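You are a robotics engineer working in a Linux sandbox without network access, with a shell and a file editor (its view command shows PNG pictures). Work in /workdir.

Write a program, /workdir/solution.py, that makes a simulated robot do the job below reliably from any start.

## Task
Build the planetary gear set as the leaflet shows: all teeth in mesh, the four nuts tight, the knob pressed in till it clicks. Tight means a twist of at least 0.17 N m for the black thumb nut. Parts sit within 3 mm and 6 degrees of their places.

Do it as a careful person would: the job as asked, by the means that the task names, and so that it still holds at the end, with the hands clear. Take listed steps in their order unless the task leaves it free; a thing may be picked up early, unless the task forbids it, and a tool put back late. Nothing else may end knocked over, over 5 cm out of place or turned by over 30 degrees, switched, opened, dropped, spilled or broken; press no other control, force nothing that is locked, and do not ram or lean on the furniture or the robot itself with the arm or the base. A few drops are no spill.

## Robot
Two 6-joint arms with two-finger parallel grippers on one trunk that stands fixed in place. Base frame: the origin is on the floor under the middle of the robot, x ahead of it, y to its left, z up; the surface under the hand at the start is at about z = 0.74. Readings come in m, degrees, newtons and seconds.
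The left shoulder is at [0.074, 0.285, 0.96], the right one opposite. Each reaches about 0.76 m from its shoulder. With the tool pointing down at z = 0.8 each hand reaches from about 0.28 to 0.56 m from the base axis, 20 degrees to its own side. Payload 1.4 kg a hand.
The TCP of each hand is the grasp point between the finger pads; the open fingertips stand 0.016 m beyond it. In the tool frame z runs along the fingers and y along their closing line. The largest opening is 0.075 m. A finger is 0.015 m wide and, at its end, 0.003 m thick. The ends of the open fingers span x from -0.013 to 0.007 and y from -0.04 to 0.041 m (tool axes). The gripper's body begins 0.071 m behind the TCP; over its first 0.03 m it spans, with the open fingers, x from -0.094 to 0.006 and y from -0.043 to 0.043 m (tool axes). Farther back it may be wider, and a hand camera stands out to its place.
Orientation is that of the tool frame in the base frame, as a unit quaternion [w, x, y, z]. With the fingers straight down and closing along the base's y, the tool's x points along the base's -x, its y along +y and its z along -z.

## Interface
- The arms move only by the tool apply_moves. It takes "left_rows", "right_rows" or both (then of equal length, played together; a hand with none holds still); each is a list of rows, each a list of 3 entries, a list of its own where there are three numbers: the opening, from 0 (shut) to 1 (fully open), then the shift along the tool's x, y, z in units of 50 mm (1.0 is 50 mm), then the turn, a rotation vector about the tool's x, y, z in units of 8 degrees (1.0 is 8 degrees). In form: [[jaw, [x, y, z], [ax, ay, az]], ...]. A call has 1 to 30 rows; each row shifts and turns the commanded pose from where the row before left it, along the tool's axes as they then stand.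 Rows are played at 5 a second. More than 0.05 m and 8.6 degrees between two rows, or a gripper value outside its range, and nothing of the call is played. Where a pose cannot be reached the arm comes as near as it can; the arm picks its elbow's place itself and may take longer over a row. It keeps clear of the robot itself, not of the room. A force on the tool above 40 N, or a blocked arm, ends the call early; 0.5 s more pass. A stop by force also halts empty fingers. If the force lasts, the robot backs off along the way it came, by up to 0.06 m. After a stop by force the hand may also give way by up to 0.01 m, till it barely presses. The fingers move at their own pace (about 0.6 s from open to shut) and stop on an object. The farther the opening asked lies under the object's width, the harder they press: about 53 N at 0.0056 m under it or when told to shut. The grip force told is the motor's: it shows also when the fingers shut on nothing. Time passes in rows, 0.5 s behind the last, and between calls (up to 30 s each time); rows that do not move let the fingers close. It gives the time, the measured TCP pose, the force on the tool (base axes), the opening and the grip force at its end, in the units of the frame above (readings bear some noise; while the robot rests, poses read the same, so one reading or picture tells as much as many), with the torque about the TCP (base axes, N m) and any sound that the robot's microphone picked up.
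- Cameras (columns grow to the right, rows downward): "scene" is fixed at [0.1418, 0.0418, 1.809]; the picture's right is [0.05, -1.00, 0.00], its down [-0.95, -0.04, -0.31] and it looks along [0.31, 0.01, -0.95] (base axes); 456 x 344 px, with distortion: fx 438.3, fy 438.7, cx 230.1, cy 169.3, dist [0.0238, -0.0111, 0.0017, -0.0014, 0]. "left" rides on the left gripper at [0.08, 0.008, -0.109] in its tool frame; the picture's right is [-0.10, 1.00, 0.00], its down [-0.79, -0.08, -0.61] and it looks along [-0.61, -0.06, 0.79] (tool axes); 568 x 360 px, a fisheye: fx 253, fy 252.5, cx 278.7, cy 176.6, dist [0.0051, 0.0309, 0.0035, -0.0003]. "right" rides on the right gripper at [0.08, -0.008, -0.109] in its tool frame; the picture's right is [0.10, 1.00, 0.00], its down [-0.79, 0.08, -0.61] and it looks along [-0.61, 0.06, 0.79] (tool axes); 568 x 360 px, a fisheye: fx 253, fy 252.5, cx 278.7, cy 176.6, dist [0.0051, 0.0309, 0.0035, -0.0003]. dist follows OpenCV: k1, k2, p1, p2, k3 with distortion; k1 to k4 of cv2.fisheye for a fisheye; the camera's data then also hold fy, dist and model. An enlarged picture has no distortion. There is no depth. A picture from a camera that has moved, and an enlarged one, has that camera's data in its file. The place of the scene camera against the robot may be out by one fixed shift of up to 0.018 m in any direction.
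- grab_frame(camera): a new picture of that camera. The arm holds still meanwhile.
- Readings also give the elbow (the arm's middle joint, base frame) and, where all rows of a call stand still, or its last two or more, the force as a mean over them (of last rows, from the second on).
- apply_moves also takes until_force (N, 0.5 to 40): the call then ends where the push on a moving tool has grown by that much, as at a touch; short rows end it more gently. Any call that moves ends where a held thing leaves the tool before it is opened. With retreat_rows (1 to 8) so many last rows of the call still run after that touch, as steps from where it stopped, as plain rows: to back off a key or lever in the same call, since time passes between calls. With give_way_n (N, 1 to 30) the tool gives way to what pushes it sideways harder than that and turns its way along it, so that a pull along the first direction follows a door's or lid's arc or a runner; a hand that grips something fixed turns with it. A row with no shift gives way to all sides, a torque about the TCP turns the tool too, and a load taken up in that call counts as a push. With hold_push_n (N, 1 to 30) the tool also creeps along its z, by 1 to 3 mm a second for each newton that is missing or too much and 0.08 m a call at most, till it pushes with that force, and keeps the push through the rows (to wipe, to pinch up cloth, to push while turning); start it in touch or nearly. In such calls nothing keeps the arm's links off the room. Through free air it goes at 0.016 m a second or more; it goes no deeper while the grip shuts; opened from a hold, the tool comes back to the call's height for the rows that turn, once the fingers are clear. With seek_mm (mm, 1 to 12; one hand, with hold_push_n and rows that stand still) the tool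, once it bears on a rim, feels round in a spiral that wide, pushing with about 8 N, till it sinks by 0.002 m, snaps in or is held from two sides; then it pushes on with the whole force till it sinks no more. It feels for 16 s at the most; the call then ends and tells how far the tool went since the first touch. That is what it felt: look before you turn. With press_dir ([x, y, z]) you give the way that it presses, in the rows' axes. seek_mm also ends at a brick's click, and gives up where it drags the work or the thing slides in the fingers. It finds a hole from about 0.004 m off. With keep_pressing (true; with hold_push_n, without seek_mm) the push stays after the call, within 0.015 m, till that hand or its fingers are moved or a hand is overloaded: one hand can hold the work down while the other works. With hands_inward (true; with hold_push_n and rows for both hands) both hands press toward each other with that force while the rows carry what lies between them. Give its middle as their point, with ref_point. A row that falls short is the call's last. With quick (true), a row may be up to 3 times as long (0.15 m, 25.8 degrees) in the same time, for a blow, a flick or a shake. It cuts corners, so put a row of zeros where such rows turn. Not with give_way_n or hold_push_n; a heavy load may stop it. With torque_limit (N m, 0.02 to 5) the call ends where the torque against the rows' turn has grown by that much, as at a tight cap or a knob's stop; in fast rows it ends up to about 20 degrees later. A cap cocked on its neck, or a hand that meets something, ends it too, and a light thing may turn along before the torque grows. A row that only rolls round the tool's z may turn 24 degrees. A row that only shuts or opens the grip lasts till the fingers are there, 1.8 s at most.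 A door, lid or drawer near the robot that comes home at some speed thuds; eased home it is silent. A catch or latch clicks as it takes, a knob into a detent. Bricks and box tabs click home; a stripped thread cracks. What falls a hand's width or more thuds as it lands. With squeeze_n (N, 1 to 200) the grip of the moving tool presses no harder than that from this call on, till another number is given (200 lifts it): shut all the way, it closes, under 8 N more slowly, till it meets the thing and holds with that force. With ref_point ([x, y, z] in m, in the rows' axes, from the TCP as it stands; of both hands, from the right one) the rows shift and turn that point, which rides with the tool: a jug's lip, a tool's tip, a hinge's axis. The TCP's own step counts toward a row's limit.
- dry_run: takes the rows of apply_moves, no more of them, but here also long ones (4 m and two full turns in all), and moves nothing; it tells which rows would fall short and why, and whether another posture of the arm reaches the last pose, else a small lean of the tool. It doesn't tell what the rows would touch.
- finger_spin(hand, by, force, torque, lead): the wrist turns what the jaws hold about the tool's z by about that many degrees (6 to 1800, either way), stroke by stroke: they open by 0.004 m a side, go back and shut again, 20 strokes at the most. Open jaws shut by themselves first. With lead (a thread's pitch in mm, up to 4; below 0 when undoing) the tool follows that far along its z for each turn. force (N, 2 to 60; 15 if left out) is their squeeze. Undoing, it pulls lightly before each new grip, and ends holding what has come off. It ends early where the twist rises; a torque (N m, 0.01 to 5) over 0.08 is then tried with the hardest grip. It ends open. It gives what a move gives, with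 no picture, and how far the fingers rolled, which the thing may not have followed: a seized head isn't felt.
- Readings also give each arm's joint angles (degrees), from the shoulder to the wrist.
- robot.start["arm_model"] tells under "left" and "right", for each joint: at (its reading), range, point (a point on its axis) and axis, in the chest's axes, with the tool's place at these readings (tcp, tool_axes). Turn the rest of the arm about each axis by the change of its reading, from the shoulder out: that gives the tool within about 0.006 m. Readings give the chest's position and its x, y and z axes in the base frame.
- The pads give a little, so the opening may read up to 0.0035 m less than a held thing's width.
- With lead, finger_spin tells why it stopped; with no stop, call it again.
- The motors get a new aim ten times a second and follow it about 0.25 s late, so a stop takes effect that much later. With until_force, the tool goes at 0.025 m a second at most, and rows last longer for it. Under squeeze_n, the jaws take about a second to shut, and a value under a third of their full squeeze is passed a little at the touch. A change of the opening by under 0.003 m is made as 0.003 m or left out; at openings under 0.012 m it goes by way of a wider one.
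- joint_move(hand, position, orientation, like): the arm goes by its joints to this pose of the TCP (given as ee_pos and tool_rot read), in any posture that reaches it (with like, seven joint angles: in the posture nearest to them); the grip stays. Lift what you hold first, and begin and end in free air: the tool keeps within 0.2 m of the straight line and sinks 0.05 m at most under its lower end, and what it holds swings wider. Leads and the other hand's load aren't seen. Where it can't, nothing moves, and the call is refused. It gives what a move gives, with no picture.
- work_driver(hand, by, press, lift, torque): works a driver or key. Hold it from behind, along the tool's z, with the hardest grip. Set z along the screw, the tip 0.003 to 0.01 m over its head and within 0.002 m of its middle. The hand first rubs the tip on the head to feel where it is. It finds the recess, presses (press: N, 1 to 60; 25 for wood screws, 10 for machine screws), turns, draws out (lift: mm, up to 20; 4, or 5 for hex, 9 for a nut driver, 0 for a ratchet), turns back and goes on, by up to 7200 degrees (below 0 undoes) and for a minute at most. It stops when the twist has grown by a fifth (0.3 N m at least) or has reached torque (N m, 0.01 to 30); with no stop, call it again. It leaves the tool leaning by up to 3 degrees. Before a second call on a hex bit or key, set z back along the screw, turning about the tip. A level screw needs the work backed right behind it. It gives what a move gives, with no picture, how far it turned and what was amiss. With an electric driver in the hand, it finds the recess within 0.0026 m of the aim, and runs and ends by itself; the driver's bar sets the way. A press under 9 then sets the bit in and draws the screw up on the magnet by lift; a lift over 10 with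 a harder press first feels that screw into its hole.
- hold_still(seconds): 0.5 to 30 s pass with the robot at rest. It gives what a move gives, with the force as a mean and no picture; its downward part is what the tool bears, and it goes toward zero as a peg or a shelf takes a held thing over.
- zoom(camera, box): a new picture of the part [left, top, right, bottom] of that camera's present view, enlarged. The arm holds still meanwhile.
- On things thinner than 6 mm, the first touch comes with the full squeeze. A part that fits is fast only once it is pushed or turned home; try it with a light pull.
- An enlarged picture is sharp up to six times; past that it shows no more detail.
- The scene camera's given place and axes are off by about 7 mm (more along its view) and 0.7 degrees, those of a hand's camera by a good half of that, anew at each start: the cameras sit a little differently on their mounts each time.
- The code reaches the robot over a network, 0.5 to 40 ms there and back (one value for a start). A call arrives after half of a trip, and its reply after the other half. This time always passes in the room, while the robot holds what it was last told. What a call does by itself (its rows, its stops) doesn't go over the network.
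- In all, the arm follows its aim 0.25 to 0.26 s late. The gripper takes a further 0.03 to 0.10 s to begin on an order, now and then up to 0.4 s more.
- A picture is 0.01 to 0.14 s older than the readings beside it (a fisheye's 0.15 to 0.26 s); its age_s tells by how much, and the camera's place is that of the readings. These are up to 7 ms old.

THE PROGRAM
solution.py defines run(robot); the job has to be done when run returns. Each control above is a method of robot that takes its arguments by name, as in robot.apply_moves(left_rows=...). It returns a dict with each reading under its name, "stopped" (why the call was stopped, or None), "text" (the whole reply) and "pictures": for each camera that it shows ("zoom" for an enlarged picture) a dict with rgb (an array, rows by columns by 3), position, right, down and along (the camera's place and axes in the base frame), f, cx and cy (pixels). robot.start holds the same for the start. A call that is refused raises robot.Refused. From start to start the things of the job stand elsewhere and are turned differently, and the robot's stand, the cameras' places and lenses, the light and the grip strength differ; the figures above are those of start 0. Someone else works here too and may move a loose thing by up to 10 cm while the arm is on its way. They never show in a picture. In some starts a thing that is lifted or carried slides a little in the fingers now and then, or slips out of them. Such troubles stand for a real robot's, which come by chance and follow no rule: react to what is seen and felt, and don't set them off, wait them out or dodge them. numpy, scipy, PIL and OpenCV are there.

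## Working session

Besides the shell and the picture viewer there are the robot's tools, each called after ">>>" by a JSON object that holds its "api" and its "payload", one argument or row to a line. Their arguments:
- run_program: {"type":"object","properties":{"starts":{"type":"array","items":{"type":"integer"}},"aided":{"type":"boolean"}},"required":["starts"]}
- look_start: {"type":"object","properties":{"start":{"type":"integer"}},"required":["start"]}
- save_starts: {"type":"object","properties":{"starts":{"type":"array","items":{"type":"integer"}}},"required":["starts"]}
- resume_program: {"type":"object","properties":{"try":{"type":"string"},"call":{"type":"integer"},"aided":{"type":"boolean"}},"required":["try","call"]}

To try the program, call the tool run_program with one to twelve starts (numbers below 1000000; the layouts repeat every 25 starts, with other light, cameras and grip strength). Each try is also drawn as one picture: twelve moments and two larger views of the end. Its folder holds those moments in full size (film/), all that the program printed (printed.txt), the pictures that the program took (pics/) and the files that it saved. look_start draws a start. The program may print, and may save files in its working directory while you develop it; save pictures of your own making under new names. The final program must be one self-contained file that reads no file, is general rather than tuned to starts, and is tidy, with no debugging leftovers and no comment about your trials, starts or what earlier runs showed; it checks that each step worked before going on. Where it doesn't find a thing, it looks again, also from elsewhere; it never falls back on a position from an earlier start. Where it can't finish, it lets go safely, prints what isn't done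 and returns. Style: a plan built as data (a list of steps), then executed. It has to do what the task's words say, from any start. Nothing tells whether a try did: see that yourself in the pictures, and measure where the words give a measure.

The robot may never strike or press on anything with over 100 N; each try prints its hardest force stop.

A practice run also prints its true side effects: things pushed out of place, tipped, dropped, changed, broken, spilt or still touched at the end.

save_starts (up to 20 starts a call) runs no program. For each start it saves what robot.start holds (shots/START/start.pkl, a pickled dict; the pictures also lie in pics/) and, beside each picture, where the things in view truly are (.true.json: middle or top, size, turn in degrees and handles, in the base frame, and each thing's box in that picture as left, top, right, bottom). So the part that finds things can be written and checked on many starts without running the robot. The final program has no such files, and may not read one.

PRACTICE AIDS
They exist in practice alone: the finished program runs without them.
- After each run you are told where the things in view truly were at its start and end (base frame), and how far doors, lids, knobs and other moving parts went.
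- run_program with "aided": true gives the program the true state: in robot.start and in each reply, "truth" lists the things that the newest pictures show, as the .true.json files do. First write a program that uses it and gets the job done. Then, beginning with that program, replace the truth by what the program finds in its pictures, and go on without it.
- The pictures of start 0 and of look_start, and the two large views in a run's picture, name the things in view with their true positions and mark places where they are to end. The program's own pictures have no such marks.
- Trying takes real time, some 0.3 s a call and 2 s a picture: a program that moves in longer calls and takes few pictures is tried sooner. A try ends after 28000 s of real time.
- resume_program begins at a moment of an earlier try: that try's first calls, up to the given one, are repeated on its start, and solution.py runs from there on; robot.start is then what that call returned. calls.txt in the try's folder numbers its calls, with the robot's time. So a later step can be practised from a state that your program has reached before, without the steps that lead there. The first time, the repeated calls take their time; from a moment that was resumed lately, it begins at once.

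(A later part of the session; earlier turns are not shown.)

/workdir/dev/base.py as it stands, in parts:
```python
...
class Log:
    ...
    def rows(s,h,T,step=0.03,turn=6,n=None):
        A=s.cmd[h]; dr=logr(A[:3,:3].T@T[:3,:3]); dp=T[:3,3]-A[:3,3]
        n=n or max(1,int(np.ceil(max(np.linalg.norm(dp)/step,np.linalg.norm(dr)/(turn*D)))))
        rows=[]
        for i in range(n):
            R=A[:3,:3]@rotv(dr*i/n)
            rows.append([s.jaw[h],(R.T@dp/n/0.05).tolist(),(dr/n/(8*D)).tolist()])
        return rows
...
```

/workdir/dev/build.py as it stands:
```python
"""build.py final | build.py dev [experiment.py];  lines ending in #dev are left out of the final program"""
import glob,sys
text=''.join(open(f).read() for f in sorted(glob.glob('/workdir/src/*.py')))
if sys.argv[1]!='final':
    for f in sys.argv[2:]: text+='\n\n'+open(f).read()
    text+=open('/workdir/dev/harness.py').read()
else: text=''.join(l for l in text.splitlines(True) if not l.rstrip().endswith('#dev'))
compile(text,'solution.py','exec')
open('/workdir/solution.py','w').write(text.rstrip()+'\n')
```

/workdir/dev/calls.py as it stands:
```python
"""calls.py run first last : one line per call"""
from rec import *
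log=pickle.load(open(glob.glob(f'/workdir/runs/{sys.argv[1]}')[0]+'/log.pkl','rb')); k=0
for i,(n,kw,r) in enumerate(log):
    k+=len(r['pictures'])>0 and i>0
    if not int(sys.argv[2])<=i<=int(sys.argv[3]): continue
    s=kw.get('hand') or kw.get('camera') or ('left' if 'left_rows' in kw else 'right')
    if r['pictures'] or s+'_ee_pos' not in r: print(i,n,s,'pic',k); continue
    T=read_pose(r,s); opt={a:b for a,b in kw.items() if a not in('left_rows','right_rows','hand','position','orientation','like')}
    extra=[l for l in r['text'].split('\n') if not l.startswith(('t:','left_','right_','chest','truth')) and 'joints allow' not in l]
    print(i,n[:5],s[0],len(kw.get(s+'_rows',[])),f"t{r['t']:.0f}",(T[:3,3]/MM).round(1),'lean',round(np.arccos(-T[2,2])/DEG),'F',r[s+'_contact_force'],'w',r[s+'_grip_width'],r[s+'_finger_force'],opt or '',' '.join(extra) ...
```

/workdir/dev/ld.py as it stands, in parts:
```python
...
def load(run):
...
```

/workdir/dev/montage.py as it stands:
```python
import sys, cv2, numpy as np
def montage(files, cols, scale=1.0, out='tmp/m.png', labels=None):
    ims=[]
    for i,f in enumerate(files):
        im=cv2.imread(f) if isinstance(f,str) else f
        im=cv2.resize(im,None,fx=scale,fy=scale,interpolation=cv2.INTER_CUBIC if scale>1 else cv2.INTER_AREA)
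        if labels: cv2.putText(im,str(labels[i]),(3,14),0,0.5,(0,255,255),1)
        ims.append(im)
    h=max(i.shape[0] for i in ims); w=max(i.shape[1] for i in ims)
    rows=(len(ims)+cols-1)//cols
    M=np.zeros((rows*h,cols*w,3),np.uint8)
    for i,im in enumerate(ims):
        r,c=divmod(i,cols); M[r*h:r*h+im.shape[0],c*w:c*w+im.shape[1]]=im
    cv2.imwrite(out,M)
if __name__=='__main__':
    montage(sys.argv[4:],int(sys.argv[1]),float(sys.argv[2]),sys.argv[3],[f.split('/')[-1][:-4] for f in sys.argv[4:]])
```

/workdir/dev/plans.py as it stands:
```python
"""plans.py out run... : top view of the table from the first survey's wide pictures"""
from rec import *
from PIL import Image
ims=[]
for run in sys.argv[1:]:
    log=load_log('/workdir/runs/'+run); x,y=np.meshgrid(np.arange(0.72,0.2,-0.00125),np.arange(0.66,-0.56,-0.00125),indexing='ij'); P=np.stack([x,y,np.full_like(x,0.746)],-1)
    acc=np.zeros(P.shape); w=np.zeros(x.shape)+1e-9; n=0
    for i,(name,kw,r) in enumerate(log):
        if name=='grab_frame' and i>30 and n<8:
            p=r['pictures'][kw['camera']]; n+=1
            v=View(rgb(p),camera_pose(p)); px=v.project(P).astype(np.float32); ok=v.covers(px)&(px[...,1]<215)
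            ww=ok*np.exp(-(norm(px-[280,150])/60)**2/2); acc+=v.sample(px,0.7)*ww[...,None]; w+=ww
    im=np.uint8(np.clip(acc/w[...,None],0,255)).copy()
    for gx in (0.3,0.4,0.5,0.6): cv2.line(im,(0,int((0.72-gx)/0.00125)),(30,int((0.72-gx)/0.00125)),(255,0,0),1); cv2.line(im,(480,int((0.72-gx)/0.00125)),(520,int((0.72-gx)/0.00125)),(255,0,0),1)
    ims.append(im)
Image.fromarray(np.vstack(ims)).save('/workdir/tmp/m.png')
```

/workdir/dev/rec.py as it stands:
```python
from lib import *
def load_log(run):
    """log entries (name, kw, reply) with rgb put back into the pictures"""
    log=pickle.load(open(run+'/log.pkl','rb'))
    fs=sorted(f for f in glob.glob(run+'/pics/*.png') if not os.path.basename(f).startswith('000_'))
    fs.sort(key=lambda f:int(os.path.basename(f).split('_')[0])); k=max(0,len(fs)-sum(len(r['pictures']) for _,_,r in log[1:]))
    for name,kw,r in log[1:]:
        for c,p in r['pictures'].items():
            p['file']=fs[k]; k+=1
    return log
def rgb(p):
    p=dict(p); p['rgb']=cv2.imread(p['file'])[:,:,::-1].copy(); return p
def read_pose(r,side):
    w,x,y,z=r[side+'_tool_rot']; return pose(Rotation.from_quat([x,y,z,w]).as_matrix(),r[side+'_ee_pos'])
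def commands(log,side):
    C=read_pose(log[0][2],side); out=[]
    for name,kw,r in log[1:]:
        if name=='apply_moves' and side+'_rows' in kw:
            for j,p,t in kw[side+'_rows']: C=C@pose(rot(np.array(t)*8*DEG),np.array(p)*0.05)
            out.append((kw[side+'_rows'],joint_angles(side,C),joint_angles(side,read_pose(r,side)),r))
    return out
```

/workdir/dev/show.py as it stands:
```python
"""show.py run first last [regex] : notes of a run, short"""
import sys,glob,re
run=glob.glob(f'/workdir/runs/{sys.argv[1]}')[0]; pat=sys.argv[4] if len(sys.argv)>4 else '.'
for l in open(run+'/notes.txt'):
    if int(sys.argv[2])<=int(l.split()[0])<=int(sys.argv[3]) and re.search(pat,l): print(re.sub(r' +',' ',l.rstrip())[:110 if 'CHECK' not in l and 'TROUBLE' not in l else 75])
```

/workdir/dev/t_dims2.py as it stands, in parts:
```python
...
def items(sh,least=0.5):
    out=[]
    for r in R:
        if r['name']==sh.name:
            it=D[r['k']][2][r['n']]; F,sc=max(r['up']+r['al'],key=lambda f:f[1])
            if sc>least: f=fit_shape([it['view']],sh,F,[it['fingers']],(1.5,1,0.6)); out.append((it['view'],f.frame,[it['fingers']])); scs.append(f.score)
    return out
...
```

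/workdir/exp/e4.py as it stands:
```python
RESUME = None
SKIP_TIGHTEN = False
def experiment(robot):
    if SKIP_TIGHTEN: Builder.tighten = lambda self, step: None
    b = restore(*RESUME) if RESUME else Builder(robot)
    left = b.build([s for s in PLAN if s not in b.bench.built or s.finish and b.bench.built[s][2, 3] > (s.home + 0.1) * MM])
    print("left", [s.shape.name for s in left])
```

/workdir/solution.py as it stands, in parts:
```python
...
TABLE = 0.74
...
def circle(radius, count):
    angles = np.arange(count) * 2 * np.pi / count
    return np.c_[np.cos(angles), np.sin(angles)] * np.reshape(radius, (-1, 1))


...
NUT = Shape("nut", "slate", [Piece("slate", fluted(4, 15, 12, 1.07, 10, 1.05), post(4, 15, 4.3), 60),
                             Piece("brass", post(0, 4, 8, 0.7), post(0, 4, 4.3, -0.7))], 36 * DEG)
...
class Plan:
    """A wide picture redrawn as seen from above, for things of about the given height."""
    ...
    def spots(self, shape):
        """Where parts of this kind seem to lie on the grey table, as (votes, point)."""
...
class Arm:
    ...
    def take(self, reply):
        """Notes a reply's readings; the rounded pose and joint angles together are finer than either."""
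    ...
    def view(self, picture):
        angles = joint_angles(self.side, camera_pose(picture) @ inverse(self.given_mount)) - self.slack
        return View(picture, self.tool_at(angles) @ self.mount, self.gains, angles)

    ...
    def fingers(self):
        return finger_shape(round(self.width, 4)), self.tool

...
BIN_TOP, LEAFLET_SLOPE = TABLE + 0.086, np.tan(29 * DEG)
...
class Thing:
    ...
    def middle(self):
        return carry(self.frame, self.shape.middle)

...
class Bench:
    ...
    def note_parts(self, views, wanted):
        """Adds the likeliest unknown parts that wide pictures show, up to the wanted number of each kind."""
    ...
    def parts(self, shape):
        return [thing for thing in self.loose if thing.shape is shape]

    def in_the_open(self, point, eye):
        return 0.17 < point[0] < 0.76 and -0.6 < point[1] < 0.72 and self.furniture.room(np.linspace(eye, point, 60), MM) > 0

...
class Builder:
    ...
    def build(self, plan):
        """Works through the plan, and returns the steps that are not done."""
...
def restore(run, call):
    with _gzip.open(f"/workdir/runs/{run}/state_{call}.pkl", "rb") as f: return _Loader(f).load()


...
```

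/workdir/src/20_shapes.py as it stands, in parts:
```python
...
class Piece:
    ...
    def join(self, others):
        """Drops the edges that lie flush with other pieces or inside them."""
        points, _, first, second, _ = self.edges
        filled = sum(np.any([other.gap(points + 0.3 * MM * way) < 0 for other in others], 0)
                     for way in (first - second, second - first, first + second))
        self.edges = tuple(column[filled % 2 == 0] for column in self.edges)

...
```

```bash
cd /workdir && python dev/show.py 032_start5 134 326 'seen|grasp|put' | head -34;  python dev/show.py 032_start5 782 830 'seen|grasp|put|TROU' | head -20; python dev/show.py 032_start5 1051 1080 'seen|grasp|put|TROU' | head -12; python dev/show.py 032_start16 222 243 'seen|grasp|TROUBLE|put|grip|held|settle' | head -24; cd dev;  OMP_NUM_THREADS=1 python plans.py 032_start5
```

```text
138 seen bushing 0.95 tilt 88.97 [353.0 -127.5 746.5] moved [2.7 7.9 -11.5]
139 seen bushing 0.95 tilt 88.95 [353.1 -127.5 746.0] moved [0.1 -0.0 -0.5]
139 grasp bushing left lay lean 28.95 in part 60.00 open 28.30
143 seen bushing 0.90 tilt 90.48 [354.0 -127.5 747.7] moved [0.9 0.0 1.7]
152 put bushing [305.5 -193.0 745.8] tilt 89.17 lean 29.24 [-1.8 1.7 3.9]
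158 seen bushing 0.95 tilt 92.11 [298.1 -182.8 745.5] moved [-1.6 -1.4 -0.5]
158 grasp bushing left lay lean 39.61 in part 52.50 open 28.30
163 seen bushing 0.84 tilt 90.47 [298.6 -182.0 749.3] moved [0.5 0.8 3.8]
172 put bushing [306.8 -193.0 747.4] tilt 92.76 lean 40.97 [-1.6 0.7 1.7]
178 seen bushing 0.95 tilt 92.50 [301.3 -184.7 745.7] moved [0.2 -3.4 -1.0]
178 grasp bushing left lay lean 32.50 in part 60.00 open 28.30
184 seen bushing 0.86 tilt 90.44 [302.4 -184.2 749.0] moved [1.1 0.5 3.3]
193 put bushing [305.2 -193.4 747.4] tilt 92.87 lean 33.15 [1.0 0.5 0.8]
199 seen bushing 0.95 tilt 91.69 [299.2 -182.8 745.5] moved [-0.5 -1.1 -1.3]
199 grasp bushing left lay lean 39.19 in part 52.50 open 28.30
204 seen bushing 0.83 tilt 90.51 [300.1 -181.9 749.1] moved [1.0 0.9 3.7]
213 put bushing [305.6 -190.9 746.9] tilt 91.81 lean 39.78 [-0.6 1.5 3.0]
219 seen bushing 0.96 tilt 91.19 [299.7 -181.5 745.4] moved [-0.5 -2.4 -1.1]
219 grasp bushing left lay lean 38.69 in part 52.50 open 28.30
225 seen bushing 0.83 tilt 90.61 [300.5 -181.1 749.0] moved [0.8 0.4 3.5]
234 put bushing [306.6 -192.9 746.8] tilt 91.44 lean 39.15 [-1.2 1.8 6.0]
240 seen bushing 0.96 tilt 91.40 [300.0 -183.5 745.3] moved [-1.3 -2.5 -1.2]
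240 grasp bushing left lay lean 38.90 in part 52.50 open 28.30
245 seen bushing 0.86 tilt 90.43 [300.9 -182.5 749.1] moved [1.0 1.1 3.9]
254 put bushing [305.7 -191.9 746.9] tilt 91.66 lean 39.23 [-0.9 0.0 2.7]
260 seen bushing 0.96 tilt 91.10 [299.5 -182.5 745.1] moved [-1.0 -2.5 -1.4]
260 grasp bushing left lay lean 38.60 in part 52.50 open 28.30
266 seen bushing 0.84 tilt 90.38 [300.2 -181.4 749.2] moved [0.6 1.1 4.0]
275 put bushing [306.1 -191.7 746.7] tilt 91.19 lean 38.90 [-1.1 1.5 3.9]
284 seen bushing 0.96 tilt 91.19 [300.5 -183.4 745.2] moved [-0.5 -3.7 -1.2]
284 grasp bushing left lay lean 38.69 in part 52.50 open 28.30
289 seen bushing 0.82 tilt 90.61 [301.8 -182.8 748.8] moved [1.3 0.7 3.7]
298 put bushing [263.7 -210.9 746.7] tilt 91.23 lean 39.20 [-0.8 3.0 2.4]
304 seen bushing 0.96 tilt 90.59 [258.3 -201.2 745.1] moved [-0.4 -2.3 -1.3]
787 seen nut 0.34 tilt 35.51 [472.8 296.1 754.2] moved [15.7 -1.6 1.7]
790 seen nut 0.34 tilt 19.80 [471.0 293.0 754.2] moved [13.9 -4.7 1.7]
795 seen nut 0.87 tilt 89.51 [498.3 -437.7 751.1] moved [17.9 9.4 -1.4]
796 seen nut 0.87 tilt 89.55 [498.4 -437.8 750.6] moved [0.1 -0.1 -0.5]
799 seen nut 0.20 tilt 124.83 [545.6 356.8 755.8] moved [21.4 15.4 3.3]
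802 seen nut 0.09 tilt 58.96 [541.5 353.7 754.4] moved [17.3 12.3 1.9]
805 seen nut 0.36 tilt 36.41 [473.6 296.7 755.1] moved [-3.7 2.1 2.6]
809 seen nut 0.31 tilt 71.55 [474.7 295.8 755.9] moved [-2.6 1.1 3.4]
812 seen nut 0.15 tilt 64.99 [522.5 410.8 754.2] moved [17.9 20.4 1.7]
815 seen nut 0.21 tilt 59.22 [503.9 417.4 753.9] moved [-0.7 27.0 1.4]
818 seen nut 0.34 tilt 74.32 [475.6 297.7 753.9] moved [1.7 -0.4 1.4]
822 seen nut 0.31 tilt 71.58 [474.1 296.0 755.9] moved [0.3 -2.1 3.4]
825 seen nut 0.34 tilt 96.48 [433.1 442.3 755.4] moved [-19.2 9.3 2.9]
828 seen nut 0.34 tilt 109.14 [468.6 437.3 758.0] moved [16.3 4.3 5.5]
829 TROUBLE no nut was found ri(0,0,z14) su(-1,-1,z14) br(0,0,z40) bu(0,0,z
1056 seen nut 0.19 tilt 65.69 [276.5 648.5 754.6] moved [14.7 -2.6 2.1]
1059 seen nut 0.08 tilt 65.38 [267.6 642.8 754.7] moved [5.8 -8.4 2.2]
1062 seen nut 0.28 tilt 97.55 [297.3 529.6 754.6] moved [-11.8 -11.9 2.1]
1066 seen nut 0.24 tilt 106.69 [317.9 525.7 755.7] moved [8.8 -15.9 3.2]
1070 seen nut 0.83 tilt 89.50 [497.8 -438.8 751.0] moved [-0.6 -0.9 0.4]
1070 TROUBLE the nut cannot be got at ri(0,0,z14) su(-1,-1,z14) br(0,0,z40)
1075 seen nut 0.85 tilt 89.72 [497.8 -438.2 750.6] moved [0.0 0.6 -0.4]
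1075 TROUBLE the nut cannot be got at ri(0,0,z14) su(-1,-1,z14) br(0,0,z40)
225 seen bushing 0.71 tilt 88.00 [609.5 -238.5 744.8] moved [14.6 2.7 -13.2]
226 seen bushing 0.76 tilt 89.04 [612.2 -238.8 742.2] moved [2.7 -0.3 -2.6]
226 grasp bushing right lay lean 10.04 in part 79.00 open 33.00
228 seen bushing 0.94 tilt 91.65 [612.1 -240.7 746.0] moved [-0.1 -1.9 3.8]
229 settle [1.3 0.8 -3.7 -0.1 -0.4 0.2]
230 settle [-0.8 2.1 -3.8 0.1 0.1 -0.1]
231 settle [-2.2 1.1 -3.9 0.3 0.6 0.2]
232 grip [-0.1 1.6 0.9 0.6 0.2 0.2] width 0.00
235 TROUBLE the bushing was not gripped ri(0,-1,z14) bu(0,-0,z14) bu(1,-0,z
241 seen bushing 0.96 tilt 88.61 [646.7 -234.3 743.6] moved [34.6 6.4 -2.4]
242 seen bushing 0.96 tilt 89.03 [647.3 -234.3 743.3] moved [0.6 0.0 -0.2]
242 TROUBLE the bushing cannot be got at ri(0,-1,z14) bu(0,-0,z14) bu(1,-0,
```

View /workdir/tmp/m.png

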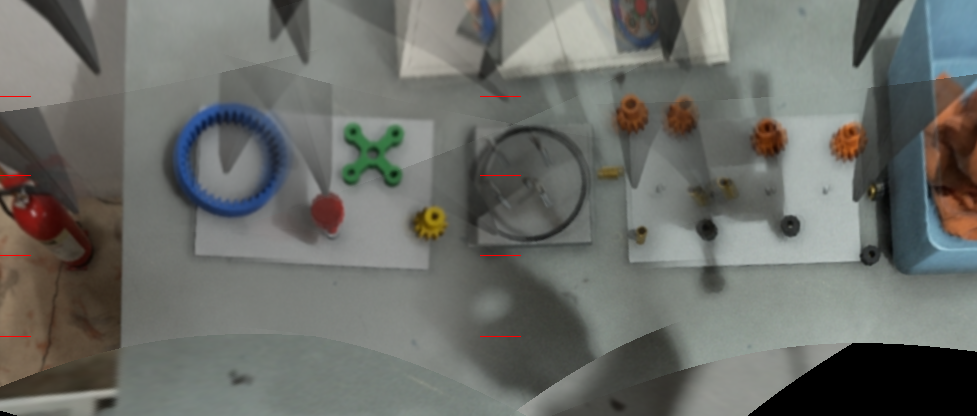

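```bash
cd /workdir && python - <<'EOF'
import json,glob
for s in range(25):
    T={}
    for f in glob.glob(f'shots/{s}/pics/*.true.json'):
        d=json.load(open(f)); d=d if isinstance(d,list) else d['things']
        for t in d: T[(t['name'],tuple(t['centre']))]=t
    base=[t for t in T.values() if t['name']=='gear base'][0]['centre']; wall=base[1]-0.455
    out=[f"{t['name'].split()[-2 if 'gear' in t['name'] else -1][:3]}({t['centre'][0]:.2f},gap{(t['centre'][1]-wall)*1000:.0f},t{t['tilt']},y{t['yaw']:.0f})" for t in T.values() if t['centre'][1]-wall<0.05 or t['tilt']>25]
    print(s,len(T),base[:2],' '.join(out))
EOF
sed -n '/^class Plan/,/def bin_cells/p' src/30_vision.py
```

```text
0 16 [0.513, -0.01] nut(0.48,gap36,t29,y123)
1 16 [0.525, 0.148] bus(0.55,gap29,t0,y10) nut(0.60,gap77,t40,y156) nut(0.42,gap28,t28,y-159)
2 16 [0.484, 0.109] bus(0.49,gap41,t0,y-74) pla(0.55,gap35,t0,y118)
3 16 [0.485, 0.043] bus(0.61,gap120,t90,y89)
4 16 [0.54, 0.092] bus(0.39,gap42,t0,y104) nut(0.45,gap34,t7,y-53)
5 16 [0.5, 0.0] bus(0.52,gap357,t90,y178) pla(0.55,gap50,t0,y55) nut(0.49,gap16,t90,y-166) nut(0.41,gap26,t7,y-171)
6 16 [0.528, 0.113] pla(0.42,gap48,t0,y-176) bus(0.53,gap33,t0,y-95) bus(0.48,gap13,t0,y150) pla(0.59,gap31,t0,y-113) nut(0.44,gap331,t26,y4)
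7 16 [0.543, 0.102] bus(0.48,gap28,t0,y111) pla(0.57,gap35,t0,y-104)
8 16 [0.54, 0.116] bus(0.44,gap23,t0,y42) nut(0.42,gap326,t40,y-153)
9 16 [0.495, 0.123] bus(0.41,gap3,t0,y90) bus(0.48,gap24,t0,y14)
10 16 [0.585, 0.05] pla(0.65,gap32,t13,y82) nut(0.49,gap355,t90,y171) nut(0.51,gap28,t36,y117)
11 16 [0.506, 0.098] nut(0.44,gap33,t0,y-135)
12 16 [0.54, 0.113] nut(0.48,gap28,t0,y-58) nut(0.57,gap15,t42,y112)
13 16 [0.517, 0.093] pla(0.56,gap45,t0,y-91) nut(0.49,gap42,t0,y-67)
14 16 [0.496, 0.119] pla(0.52,gap25,t0,y-72)
15 16 [0.544, 0.139] bus(0.54,gap49,t0,y97) nut(0.47,gap37,t7,y-8)
16 16 [0.506, 0.158] bus(0.60,gap42,t90,y90) nut(0.41,gap334,t42,y-106)
17 16 [0.512, 0.099] bus(0.53,gap12,t90,y0) pla(0.59,gap35,t14,y-13) nut(0.49,gap27,t7,y143)
18 16 [0.551, 0.039] bus(0.52,gap49,t0,y-59)
19 16 [0.481, 0.01] bus(0.46,gap5,t90,y-2) pla(0.59,gap46,t17,y31)
20 16 [0.523, 0.09] nut(0.42,gap20,t90,y1)
21 16 [0.523, 0.118] bus(0.51,gap20,t0,y-89) pla(0.59,gap18,t14,y-54) nut(0.44,gap7,t24,y-6)
22 16 [0.515, 0.119] bus(0.54,gap47,t0,y60) bus(0.49,gap44,t0,y106)
23 16 [0.5, 0.05] bus(0.48,gap26,t0,y148) bus(0.44,gap49,t0,y146)
24 16 [0.551, 0.061] bus(0.45,gap15,t0,y71) pla(0.62,gap48,t0,y-107)
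class Plan:
    """A wide picture redrawn as seen from above, for things of about the given height."""
    STEP = 1.25 * MM

    def __init__(self, view, height, fingers):
        span = np.arange(-0.3, 0.3, self.STEP)
        middle = view.eye + unit(view.frame[:3, 2] * [1, 1, 0]) * 0.12
        self.points = np.stack(np.broadcast_arrays(middle[0] + span[:, None], middle[1] + span, height), -1)
        pixels = view.project(self.points).astype(np.float32)
        hidden = np.zeros(view.rgb.shape[:2], np.uint8)
        hidden[280:] = 1
        for piece in fingers[0].pieces:
            outline = view.project(carry(fingers[1], piece.mesh.reshape(-1, 3)))
            cv2.fillConvexPoly(hidden, cv2.convexHull(outline.astype(np.int32)), 1)
        hidden = cv2.remap(cv2.dilate(hidden, np.ones((9, 9))), pixels[..., 0], pixels[..., 1], cv2.INTER_NEAREST)
        self.view, self.rgb = view, view.sample(pixels, 0.7)
        self.tint = np.ptp(self.rgb, axis=-1) / (self.rgb.max(-1) + 25)
        steep = -unit(self.points - view.eye)[..., 2] > 0.5
        self.valid = view.covers(pixels) & (hidden == 0) & steep & (norm(pixels - view.centre) < 270)

    def disc(self, radius):
        size = 2 * int(radius / self.STEP) + 1
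        return cv2.getStructuringElement(cv2.MORPH_ELLIPSE, (size, size))

    def darkness(self, radius):
        """How much darker than their surroundings the things narrower than twice the radius are."""
        light = np.log(self.rgb.max(-1) + 10)
        return cv2.morphologyEx(light, cv2.MORPH_BLACKHAT, self.disc(radius)) * self.valid

    def share(self, marks, inner, outer):
        """For each cell, the mean of the marks in the band between two radii around it."""
        size = int(outer / self.STEP) + 1
        radius = np.hypot(*np.mgrid[-size:size + 1, -size:size + 1]) * self.STEP
        stamp = ((radius >= inner) & (radius <= outer)).astype(np.float32)
        return cv2.filter2D(np.float32(marks), -1, stamp / stamp.sum(), borderType=cv2.BORDER_CONSTANT)

    def rim(self):
        """How plainly the likeliest black rim shows, and its middle."""
        lines = np.clip(self.darkness(7 * MM), 0, 0.7) * (likeness(self.rgb, "blue") < 0.2)
        votes = np.max([self.share(lines, radius - 2.5 * MM, radius + 2.5 * MM) for radius in np.array([65, 69, 73]) * MM], 0)
        return float(votes.max()), self.points[np.unravel_index(votes.argmax(), votes.shape)]

    def dark_discs(self):
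        """For each cell, how much darker a disc the size of a nut is than nearly all sides around it."""
        light = cv2.GaussianBlur(np.log(self.rgb.max(-1) + 10), (0, 0), 1)
        steps = np.round(circle(1 / self.STEP, 16)[:, None] * np.array([[8], [15], [18]]) * MM).astype(int)
        inside, near, far = np.moveaxis([[np.roll(light, step, (0, 1)) for step in ray] for ray in steps], 1, 0)
        contrast = np.sort(np.maximum(near, far) - np.maximum(inside, inside.mean(0)), 0)[2:9].mean(0)
        return np.clip(contrast / 0.6, 0, 1) * self.share(self.tint < 0.2, 0, 0.01) ** 2 * (self.share(self.valid, 0, 0.016) > 0.9)

    def spots(self, shape):
        """Where parts of this kind seem to lie on the grey table, as (votes, point)."""
        inner, outer, around = np.array(SPOT_RADII[shape]) * MM
        if shape is NUT:
            votes = self.share(self.dark_discs(), 0, 2 * MM)
        else:
            rivals = [likeness(self.rgb, other) for other in RIVALS.get(shape.colour, ())]
            own = likeness(self.rgb, shape.colour)
            marks = np.clip(2 * own - 0.4, 0, 1) * self.valid * np.all([own > rival for rival in rivals], 0)
            votes = self.share(marks, inner, outer) - 2 * self.share(marks, around, around + 5 * MM)
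        votes *= self.share((self.tint < 0.16) | ~self.valid, around, around + 0.02) > 0.5
        peaks = (votes > 0.25) & (votes == cv2.dilate(votes, np.ones((2 * int(outer / self.STEP) + 5,) * 2)))
        return list(zip(votes[peaks], self.points[peaks]))

    def shows(self, point):
        cell = np.round((point - self.points[0, 0])[:2] / self.STEP).astype(int)
        return bool((cell > 8).all() and (cell < len(self.valid) - 8).all() and self.valid[cell[0] - 8:cell[0] + 8, cell[1] - 8:cell[1] + 8].all())

    def bin_cells(self):
```

```bash
cd /workdir && cat dev/rec.py dev/fits.py | head -60; ls runs/032_start5/state*; cd dev; python calls.py 032_start5 782 850 | grep -v apply | cut -c1-110 | awk '{printf "%s; ", $1" "$2" "$3}'
```

```text
from lib import *
def load_log(run):
    """log entries (name, kw, reply) with rgb put back into the pictures"""
    log=pickle.load(open(run+'/log.pkl','rb'))
    fs=sorted(f for f in glob.glob(run+'/pics/*.png') if not os.path.basename(f).startswith('000_'))
    fs.sort(key=lambda f:int(os.path.basename(f).split('_')[0])); k=max(0,len(fs)-sum(len(r['pictures']) for _,_,r in log[1:]))
    for name,kw,r in log[1:]:
        for c,p in r['pictures'].items():
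            p['file']=fs[k]; k+=1
    return log
def rgb(p):
    p=dict(p); p['rgb']=cv2.imread(p['file'])[:,:,::-1].copy(); return p
def read_pose(r,side):
    w,x,y,z=r[side+'_tool_rot']; return pose(Rotation.from_quat([x,y,z,w]).as_matrix(),r[side+'_ee_pos'])
def commands(log,side):
    C=read_pose(log[0][2],side); out=[]
    for name,kw,r in log[1:]:
        if name=='apply_moves' and side+'_rows' in kw:
            for j,p,t in kw[side+'_rows']: C=C@pose(rot(np.array(t)*8*DEG),np.array(p)*0.05)
            out.append((kw[side+'_rows'],joint_angles(side,C),joint_angles(side,read_pose(r,side)),r))
    return out
"""fits.py run first last [tag] [cols] : montage of the kept fits"""
from rec import *
def load_fits(run):
    d=glob.glob(f'/workdir/runs/{run}')[0]; log=load_log(d); out=[]
    for i,tag,number,frame,things,score in pickle.load(open(d+'/fits.pkl','rb')):
        p=list(log[number][2]['pictures'].values())[0]; out.append((i,tag,p,frame,[(globals()[n.upper()] if n!='fingers' else finger_shape(log[number][2].get('left_grip_width' if log[number][1]['camera']=='left' else 'right_grip_width',.075)),f) for n,f in things],score))
    return log,out
if __name__=='__main__':
    log,F=load_fits(sys.argv[1]); ims=[]; tag=sys.argv[4] if len(sys.argv)>4 else ''
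    for i,t,p,frame,things,score in F:
        if int(sys.argv[2])<=i<=int(sys.argv[3]) and (tag in ('','all') or t in tag.split(',')): ims.append(draw(View(rgb(p),frame),things,text=f'{i} {t} {score:.2f}'))
    cols=int(sys.argv[5]) if len(sys.argv)>5 else min(len(ims),4 if len(ims)>6 else 3); montage(ims,cols,min(1,1800/568/cols),'/workdir/tmp/m.png')
runs/032_start5/state_111.pkl
runs/032_start5/state_134.pkl
runs/032_start5/state_346.pkl
runs/032_start5/state_371.pkl
runs/032_start5/state_392.pkl
runs/032_start5/state_421.pkl
runs/032_start5/state_447.pkl
runs/032_start5/state_486.pkl
runs/032_start5/state_518.pkl
runs/032_start5/state_565.pkl
runs/032_start5/state_597.pkl
runs/032_start5/state_620.pkl
runs/032_start5/state_643.pkl
runs/032_start5/state_696.pkl
runs/032_start5/state_724.pkl
runs/032_start5/state_782.pkl
782 zoom right; 784 joint r; 787 zoom left; 788 grab_frame left; 790 zoom left; 791 grab_frame left; 792 joint l; 795 zoom right; 796 zoom right; 799 zoom left; 800 grab_frame left; 802 zoom left; 803 grab_frame left; 805 zoom left; 806 grab_frame left; 807 joint l; 809 zoom left; 810 grab_frame left; 812 zoom left; 813 grab_frame left; 815 zoom left; 816 grab_frame left; 818 zoom left; 819 grab_frame left; 820 joint l; 822 zoom left; 823 grab_frame left; 825 zoom left; 826 grab_frame left; 828 zoom left; 829 grab_frame left; 834 zoom left; 835 joint l; 838 zoom right; 839 zoom right; 840 joint r; 842 zoom right; 843 zoom right; 845 zoom right; 846 zoom right; 849 zoom left; 850 grab_frame left; 
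```

```bash
cd /workdir && cat dev/lib.py | head -30; cat > dev/off.py <<'EOF'
"""offline helpers: the dev build with a dummy robot"""
import sys,time,gzip,pickle,glob,os
sys.path.insert(0,'/workdir/dev')
os.system('cd /workdir && python dev/build.py dev exp/e4.py >/dev/null')
g={'__name__':'sol'}; exec(open('/workdir/solution.py').read(),g); globals().update({k:v for k,v in g.items() if not k.startswith('__')})
class R:
    log=[0]; Refused=Exception
g['_REC'][0]=R(); g['note']=lambda *a: None; g['keep']=lambda *a: None
def load_log(run):
    run='/workdir/runs/'+run; log=pickle.load(open(run+'/log.pkl','rb'))
    fs=sorted((f for f in glob.glob(run+'/pics/*.png') if not os.path.basename(f).startswith('000_')),key=lambda f:int(os.path.basename(f).split('_')[0]))
    k=max(0,len(fs)-sum(len(r['pictures']) for _,_,r in log[1:]))
    for name,kw,r in log[1:]:
        for c,p in r['pictures'].items(): p['file']=fs[k]; k+=1
    return log
def view_at(b,log,i):
    """(view, fingers) of call i"""
    side=log[i][1]['camera']; arm=b.arms[side=='right']; p=dict(list(log[i][2]['pictures'].values())[0]); p['rgb']=cv2.imread(p['file'])[:,:,::-1].copy()
    arm.take(log[i][2]); arm.slack=np.zeros(6); return arm.view(p),arm.fingers()
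def surveys(b,log,last):
    idx=[i for i in range(1,last) if log[i][0]=='grab_frame' and log[i][2][log[i][1]['camera']+'_ee_pos'][2]>0.88]
    return idx
def states(run): return sorted(int(f.split('_')[-1][:-4]) for f in glob.glob(f'/workdir/runs/{run}/state_*.pkl'))
EOF
cat > tmp/t3.py <<'EOF'
import sys; sys.path.insert(0,'/workdir/dev')
from off import *
for run in ['032_start5','032_start1','032_start10','032_start3','032_start16','032_start19']:
    c=states(run)[0]; b=restore(run,c); log=load_log(run); idx=surveys(b,log,c)[-8:]
    V=[view_at(b,log,i) for i in idx]
    b.bench.loose=[t for t in b.bench.loose if t.shape is not NUT]
    b.bench.note_parts(V,[NUT]*9)
    print(run,[(t.middle[:2].round(2).tolist(),round(t.votes,2)) for t in b.bench.parts(NUT)])
    h=b.bench.furniture.heights; rows=np.argwhere(np.abs(h-BIN_TOP)<1e-4); rows=rows[rows[:,1]<600]
    print('   bin x',rows[:,0].min()/1000+.1,rows[:,0].max()/1000+.1,'wall',[round(rows[rows[:,0]//10==k][:,1].max()/1000-.8,3) for k in range(rows[:,0].min()//10+1,rows[:,0].max()//10,3)])
    if run=='032_start5':
        ims=[]
        for v,f in V[4:]:
            p=Plan(v,TABLE+0.016,f); im=np.uint8(np.clip(p.rgb,0,255)).copy(); im[~p.valid]//=2
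            for vo,pt in p.spots(NUT):
                cc=((pt-p.points[0,0])[:2]/p.STEP).astype(int); cv2.circle(im,(int(cc[1]),int(cc[0])),14,(255,0,0) if b.bench.in_the_open(pt,v.eye) else (255,255,0),1)
            ims.append(im[::-1,::-1][60:400])
        cv2.imwrite('/workdir/tmp/m.png',np.vstack([np.hstack(ims[:2]),np.hstack(ims[2:])])[:,:,::-1])
EOF
cd tmp; OMP_NUM_THREADS=1 python t3.py
```

```text
import glob,sys,os,pickle,json,time
for _f in sorted(glob.glob('/workdir/src/*.py')): exec(compile(open(_f).read(),_f,'exec'))
np.set_printoptions(precision=4,suppress=True,linewidth=170)
sys.path.insert(0,'/workdir/dev')
from montage import montage
def camT(p): return pose(np.array([p['right'],p['down'],p['along']]).T,p['position'])
def ortho(T):
    u,_,v=np.linalg.svd(T[:3,:3]); return pose(u@v,T[:3,3])
def draw(view,things,others=(),scale=1,flip=True,text=None):
    im=np.clip(view.rgb[:,:,::-1]*1.2,0,255).astype(np.uint8).copy()
    im=cv2.resize(im,None,fx=scale,fy=scale,interpolation=cv2.INTER_CUBIC)
    for k,(shape,frame) in enumerate(things):
        oth=[t for j,t in enumerate(things) if j!=k]+list(others)
        P,o,l,c,b=visible_edges(view,shape,frame,oth,3000)
        for u,s in zip((view.project(carry(frame,P))+0.5)*scale-0.5,c!=b):
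            cv2.circle(im,(int(u[0]*16),int(u[1]*16)),12,(0,255,0) if s else (255,255,0),-1,cv2.LINE_AA,4)
    im=im[::-1,::-1].copy() if flip else im
    if text: cv2.putText(im,text,(3,im.shape[0]-8),0,0.55,(0,255,255),1,cv2.LINE_AA)
    return im
def note(*a): pass
def keep(*a): pass
def checkpoint(*a): pass
def gap6(d): return np.array(d)/np.repeat([MM,DEG],3)
def true_miss(*a): return ''Traceback (most recent call last):
  File "/workdir/tmp/t3.py", line 4, in <module>
    c=states(run)[0]; b=restore(run,c); log=load_log(run); idx=surveys(b,log,c)[-8:]
                                                               ~~~~~~~^^^^^^^^^
  File "/workdir/dev/off.py", line 21, in surveys
    idx=[i for i in range(1,last) if log[i][0]=='grab_frame' and log[i][2][log[i][1]['camera']+'_ee_pos'][2]>0.88]
                                                                 ~~~~~~~~~^^^^^^^^^^^^^^^^^^^^^^^^^^^^^^^
KeyError: 'left_ee_pos'
```

View /workdir/tmp/m.png

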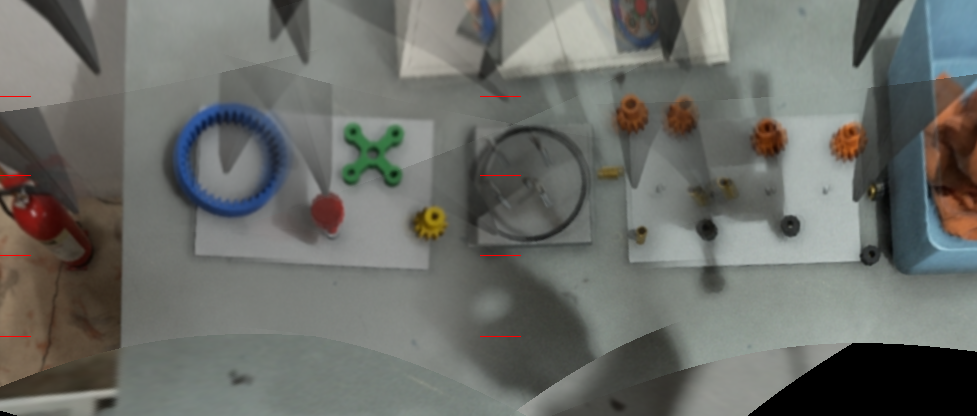

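```bash
cd /workdir && python - <<'EOF'
p='dev/off.py'; s=open(p).read()
s=s.replace("arm.take(log[i][2]);","arm.take(reading(log,i,side));")
s=s.replace("log[i][2][log[i][1]['camera']+'_ee_pos'][2]>0.88","reading(log,i,log[i][1]['camera'])[log[i][1]['camera']+'_ee_pos'][2]>0.88")
s+="def reading(log,i,side): return next(r for _,_,r in log[i::-1] if side+'_ee_pos' in r)\n"
open(p,'w').write(s)
EOF
cd tmp; OMP_NUM_THREADS=1 python t3.py
```

```text
032_start5 [([0.45, -0.24], np.float32(0.98)), ([0.45, -0.33], np.float32(0.98)), ([0.48, -0.45], np.float32(0.63)), ([0.46, 0.3], np.float32(0.42)), ([0.42, -0.45], np.float32(0.36)), ([0.64, -0.12], np.float32(0.25)), ([0.39, -0.24], np.float32(0.23)), ([0.52, -0.45], np.float32(0.22)), ([0.62, -0.45], np.float32(0.21))]Traceback (most recent call last):
  File "/workdir/tmp/t3.py", line 10, in <module>
    print('   bin x',rows[:,0].min()/1000+.1,rows[:,0].max()/1000+.1,'wall',[round(rows[rows[:,0]//10==k][:,1].max()/1000-.8,3) for k in range(rows[:,0].min()//10+1,rows[:,0].max()//10,3)])
                                                                                   ~~~~~~~~~~~~~~~~~~~~~~~~~~~~~~~^^
    return umr_maximum(a, axis, None, out, keepdims, initial, where)
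ValueError: zero-size array to reduction operation maximum which has no identity
```

View /workdir/tmp/m.png

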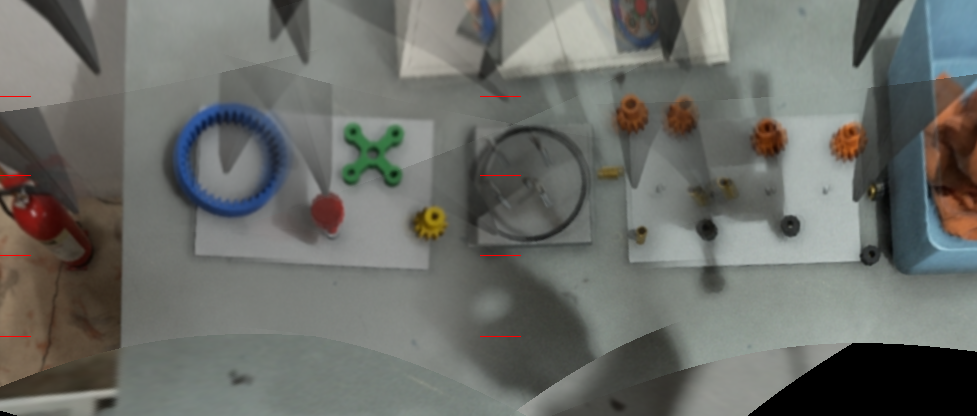

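```bash
cd /workdir/tmp && sed -i 's/rows=rows\[rows\[:,1\]<600\]/rows=rows[(rows[:,1]<560)\&(rows[:,0]<560)]/; s/round(t.votes,2)/round(float(t.votes),2)/; s/round(rows\[rows\[:,0\]\/\/10==k\]\[:,1\].max()\/1000-.8,3)/int(rows[rows[:,0]\/\/10==k][:,1].max(initial=0)-800)/' t3.py && OMP_NUM_THREADS=1 python t3.py
```

```text
032_start5 [([0.45, -0.24], 0.98), ([0.45, -0.33], 0.98), ([0.48, -0.45], 0.63), ([0.46, 0.3], 0.42), ([0.42, -0.45], 0.36), ([0.64, -0.12], 0.25), ([0.39, -0.24], 0.23), ([0.52, -0.45], 0.22), ([0.62, -0.45], 0.21)]
   bin x 0.391 0.647 wall [-466, -463, -463, -463, -463, -464, -464, -464]
032_start1 [([0.45, -0.06], 0.98), ([0.46, -0.16], 0.98), ([0.41, -0.3], 0.49), ([0.6, -0.23], 0.38), ([0.48, -0.3], 0.37), ([0.39, -0.01], 0.31), ([0.39, -0.27], 0.26), ([0.53, -0.3], 0.23), ([0.39, 0.42], 0.22)]
   bin x 0.381 0.648 wall [-313, -311, -311, -311, -311, -309, -309, -308, -308]
032_start10 [([0.53, -0.29], 0.98), ([0.47, -0.3], 0.98), ([0.48, -0.03], 0.91), ([0.5, -0.38], 0.82), ([0.46, -0.4], 0.36), ([0.61, -0.4], 0.36), ([0.52, -0.4], 0.33), ([0.58, -0.4], 0.3), ([0.41, 0.37], 0.25)]
   bin x 0.43000000000000005 0.653 wall [-420, -419, -419, -420, -421, -425, -435]
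032_start3 [([0.47, -0.21], 0.99), ([0.42, -0.34], 0.96), ([0.46, -0.36], 0.96), ([0.42, -0.09], 0.93), ([0.45, -0.42], 0.36), ([0.58, 0.18], 0.34), ([0.41, -0.42], 0.29), ([0.48, -0.42], 0.26), ([0.32, 0.08], 0.25)]
   bin x 0.364 0.641 wall [-433, -428, -428, -429, -430, -431, -432, -434, -435]
032_start16 [([0.52, -0.15], 0.99), ([0.46, -0.03], 0.99), ([0.44, -0.23], 0.97), ([0.42, 0.03], 0.89), ([0.49, -0.28], 0.45), ([0.42, 0.05], 0.38), ([0.53, -0.28], 0.3), ([0.38, 0.01], 0.27), ([0.43, 0.41], 0.25)]
   bin x 0.391 0.659 wall [-305, -298, -297, -296, -295, -293, -292, -291, -291]
032_start19 [([0.51, -0.31], 0.98), ([0.43, -0.19], 0.98), ([0.51, -0.25], 0.98), ([0.43, -0.3], 0.97), ([0.48, -0.45], 0.46), ([0.44, -0.45], 0.45), ([0.43, 0.31], 0.36), ([0.39, -0.24], 0.28), ([0.53, -0.45], 0.24)]
   bin x 0.388 0.644 wall [-467, -462, -462, -462, -462, -462, -462, -462, -462]
```

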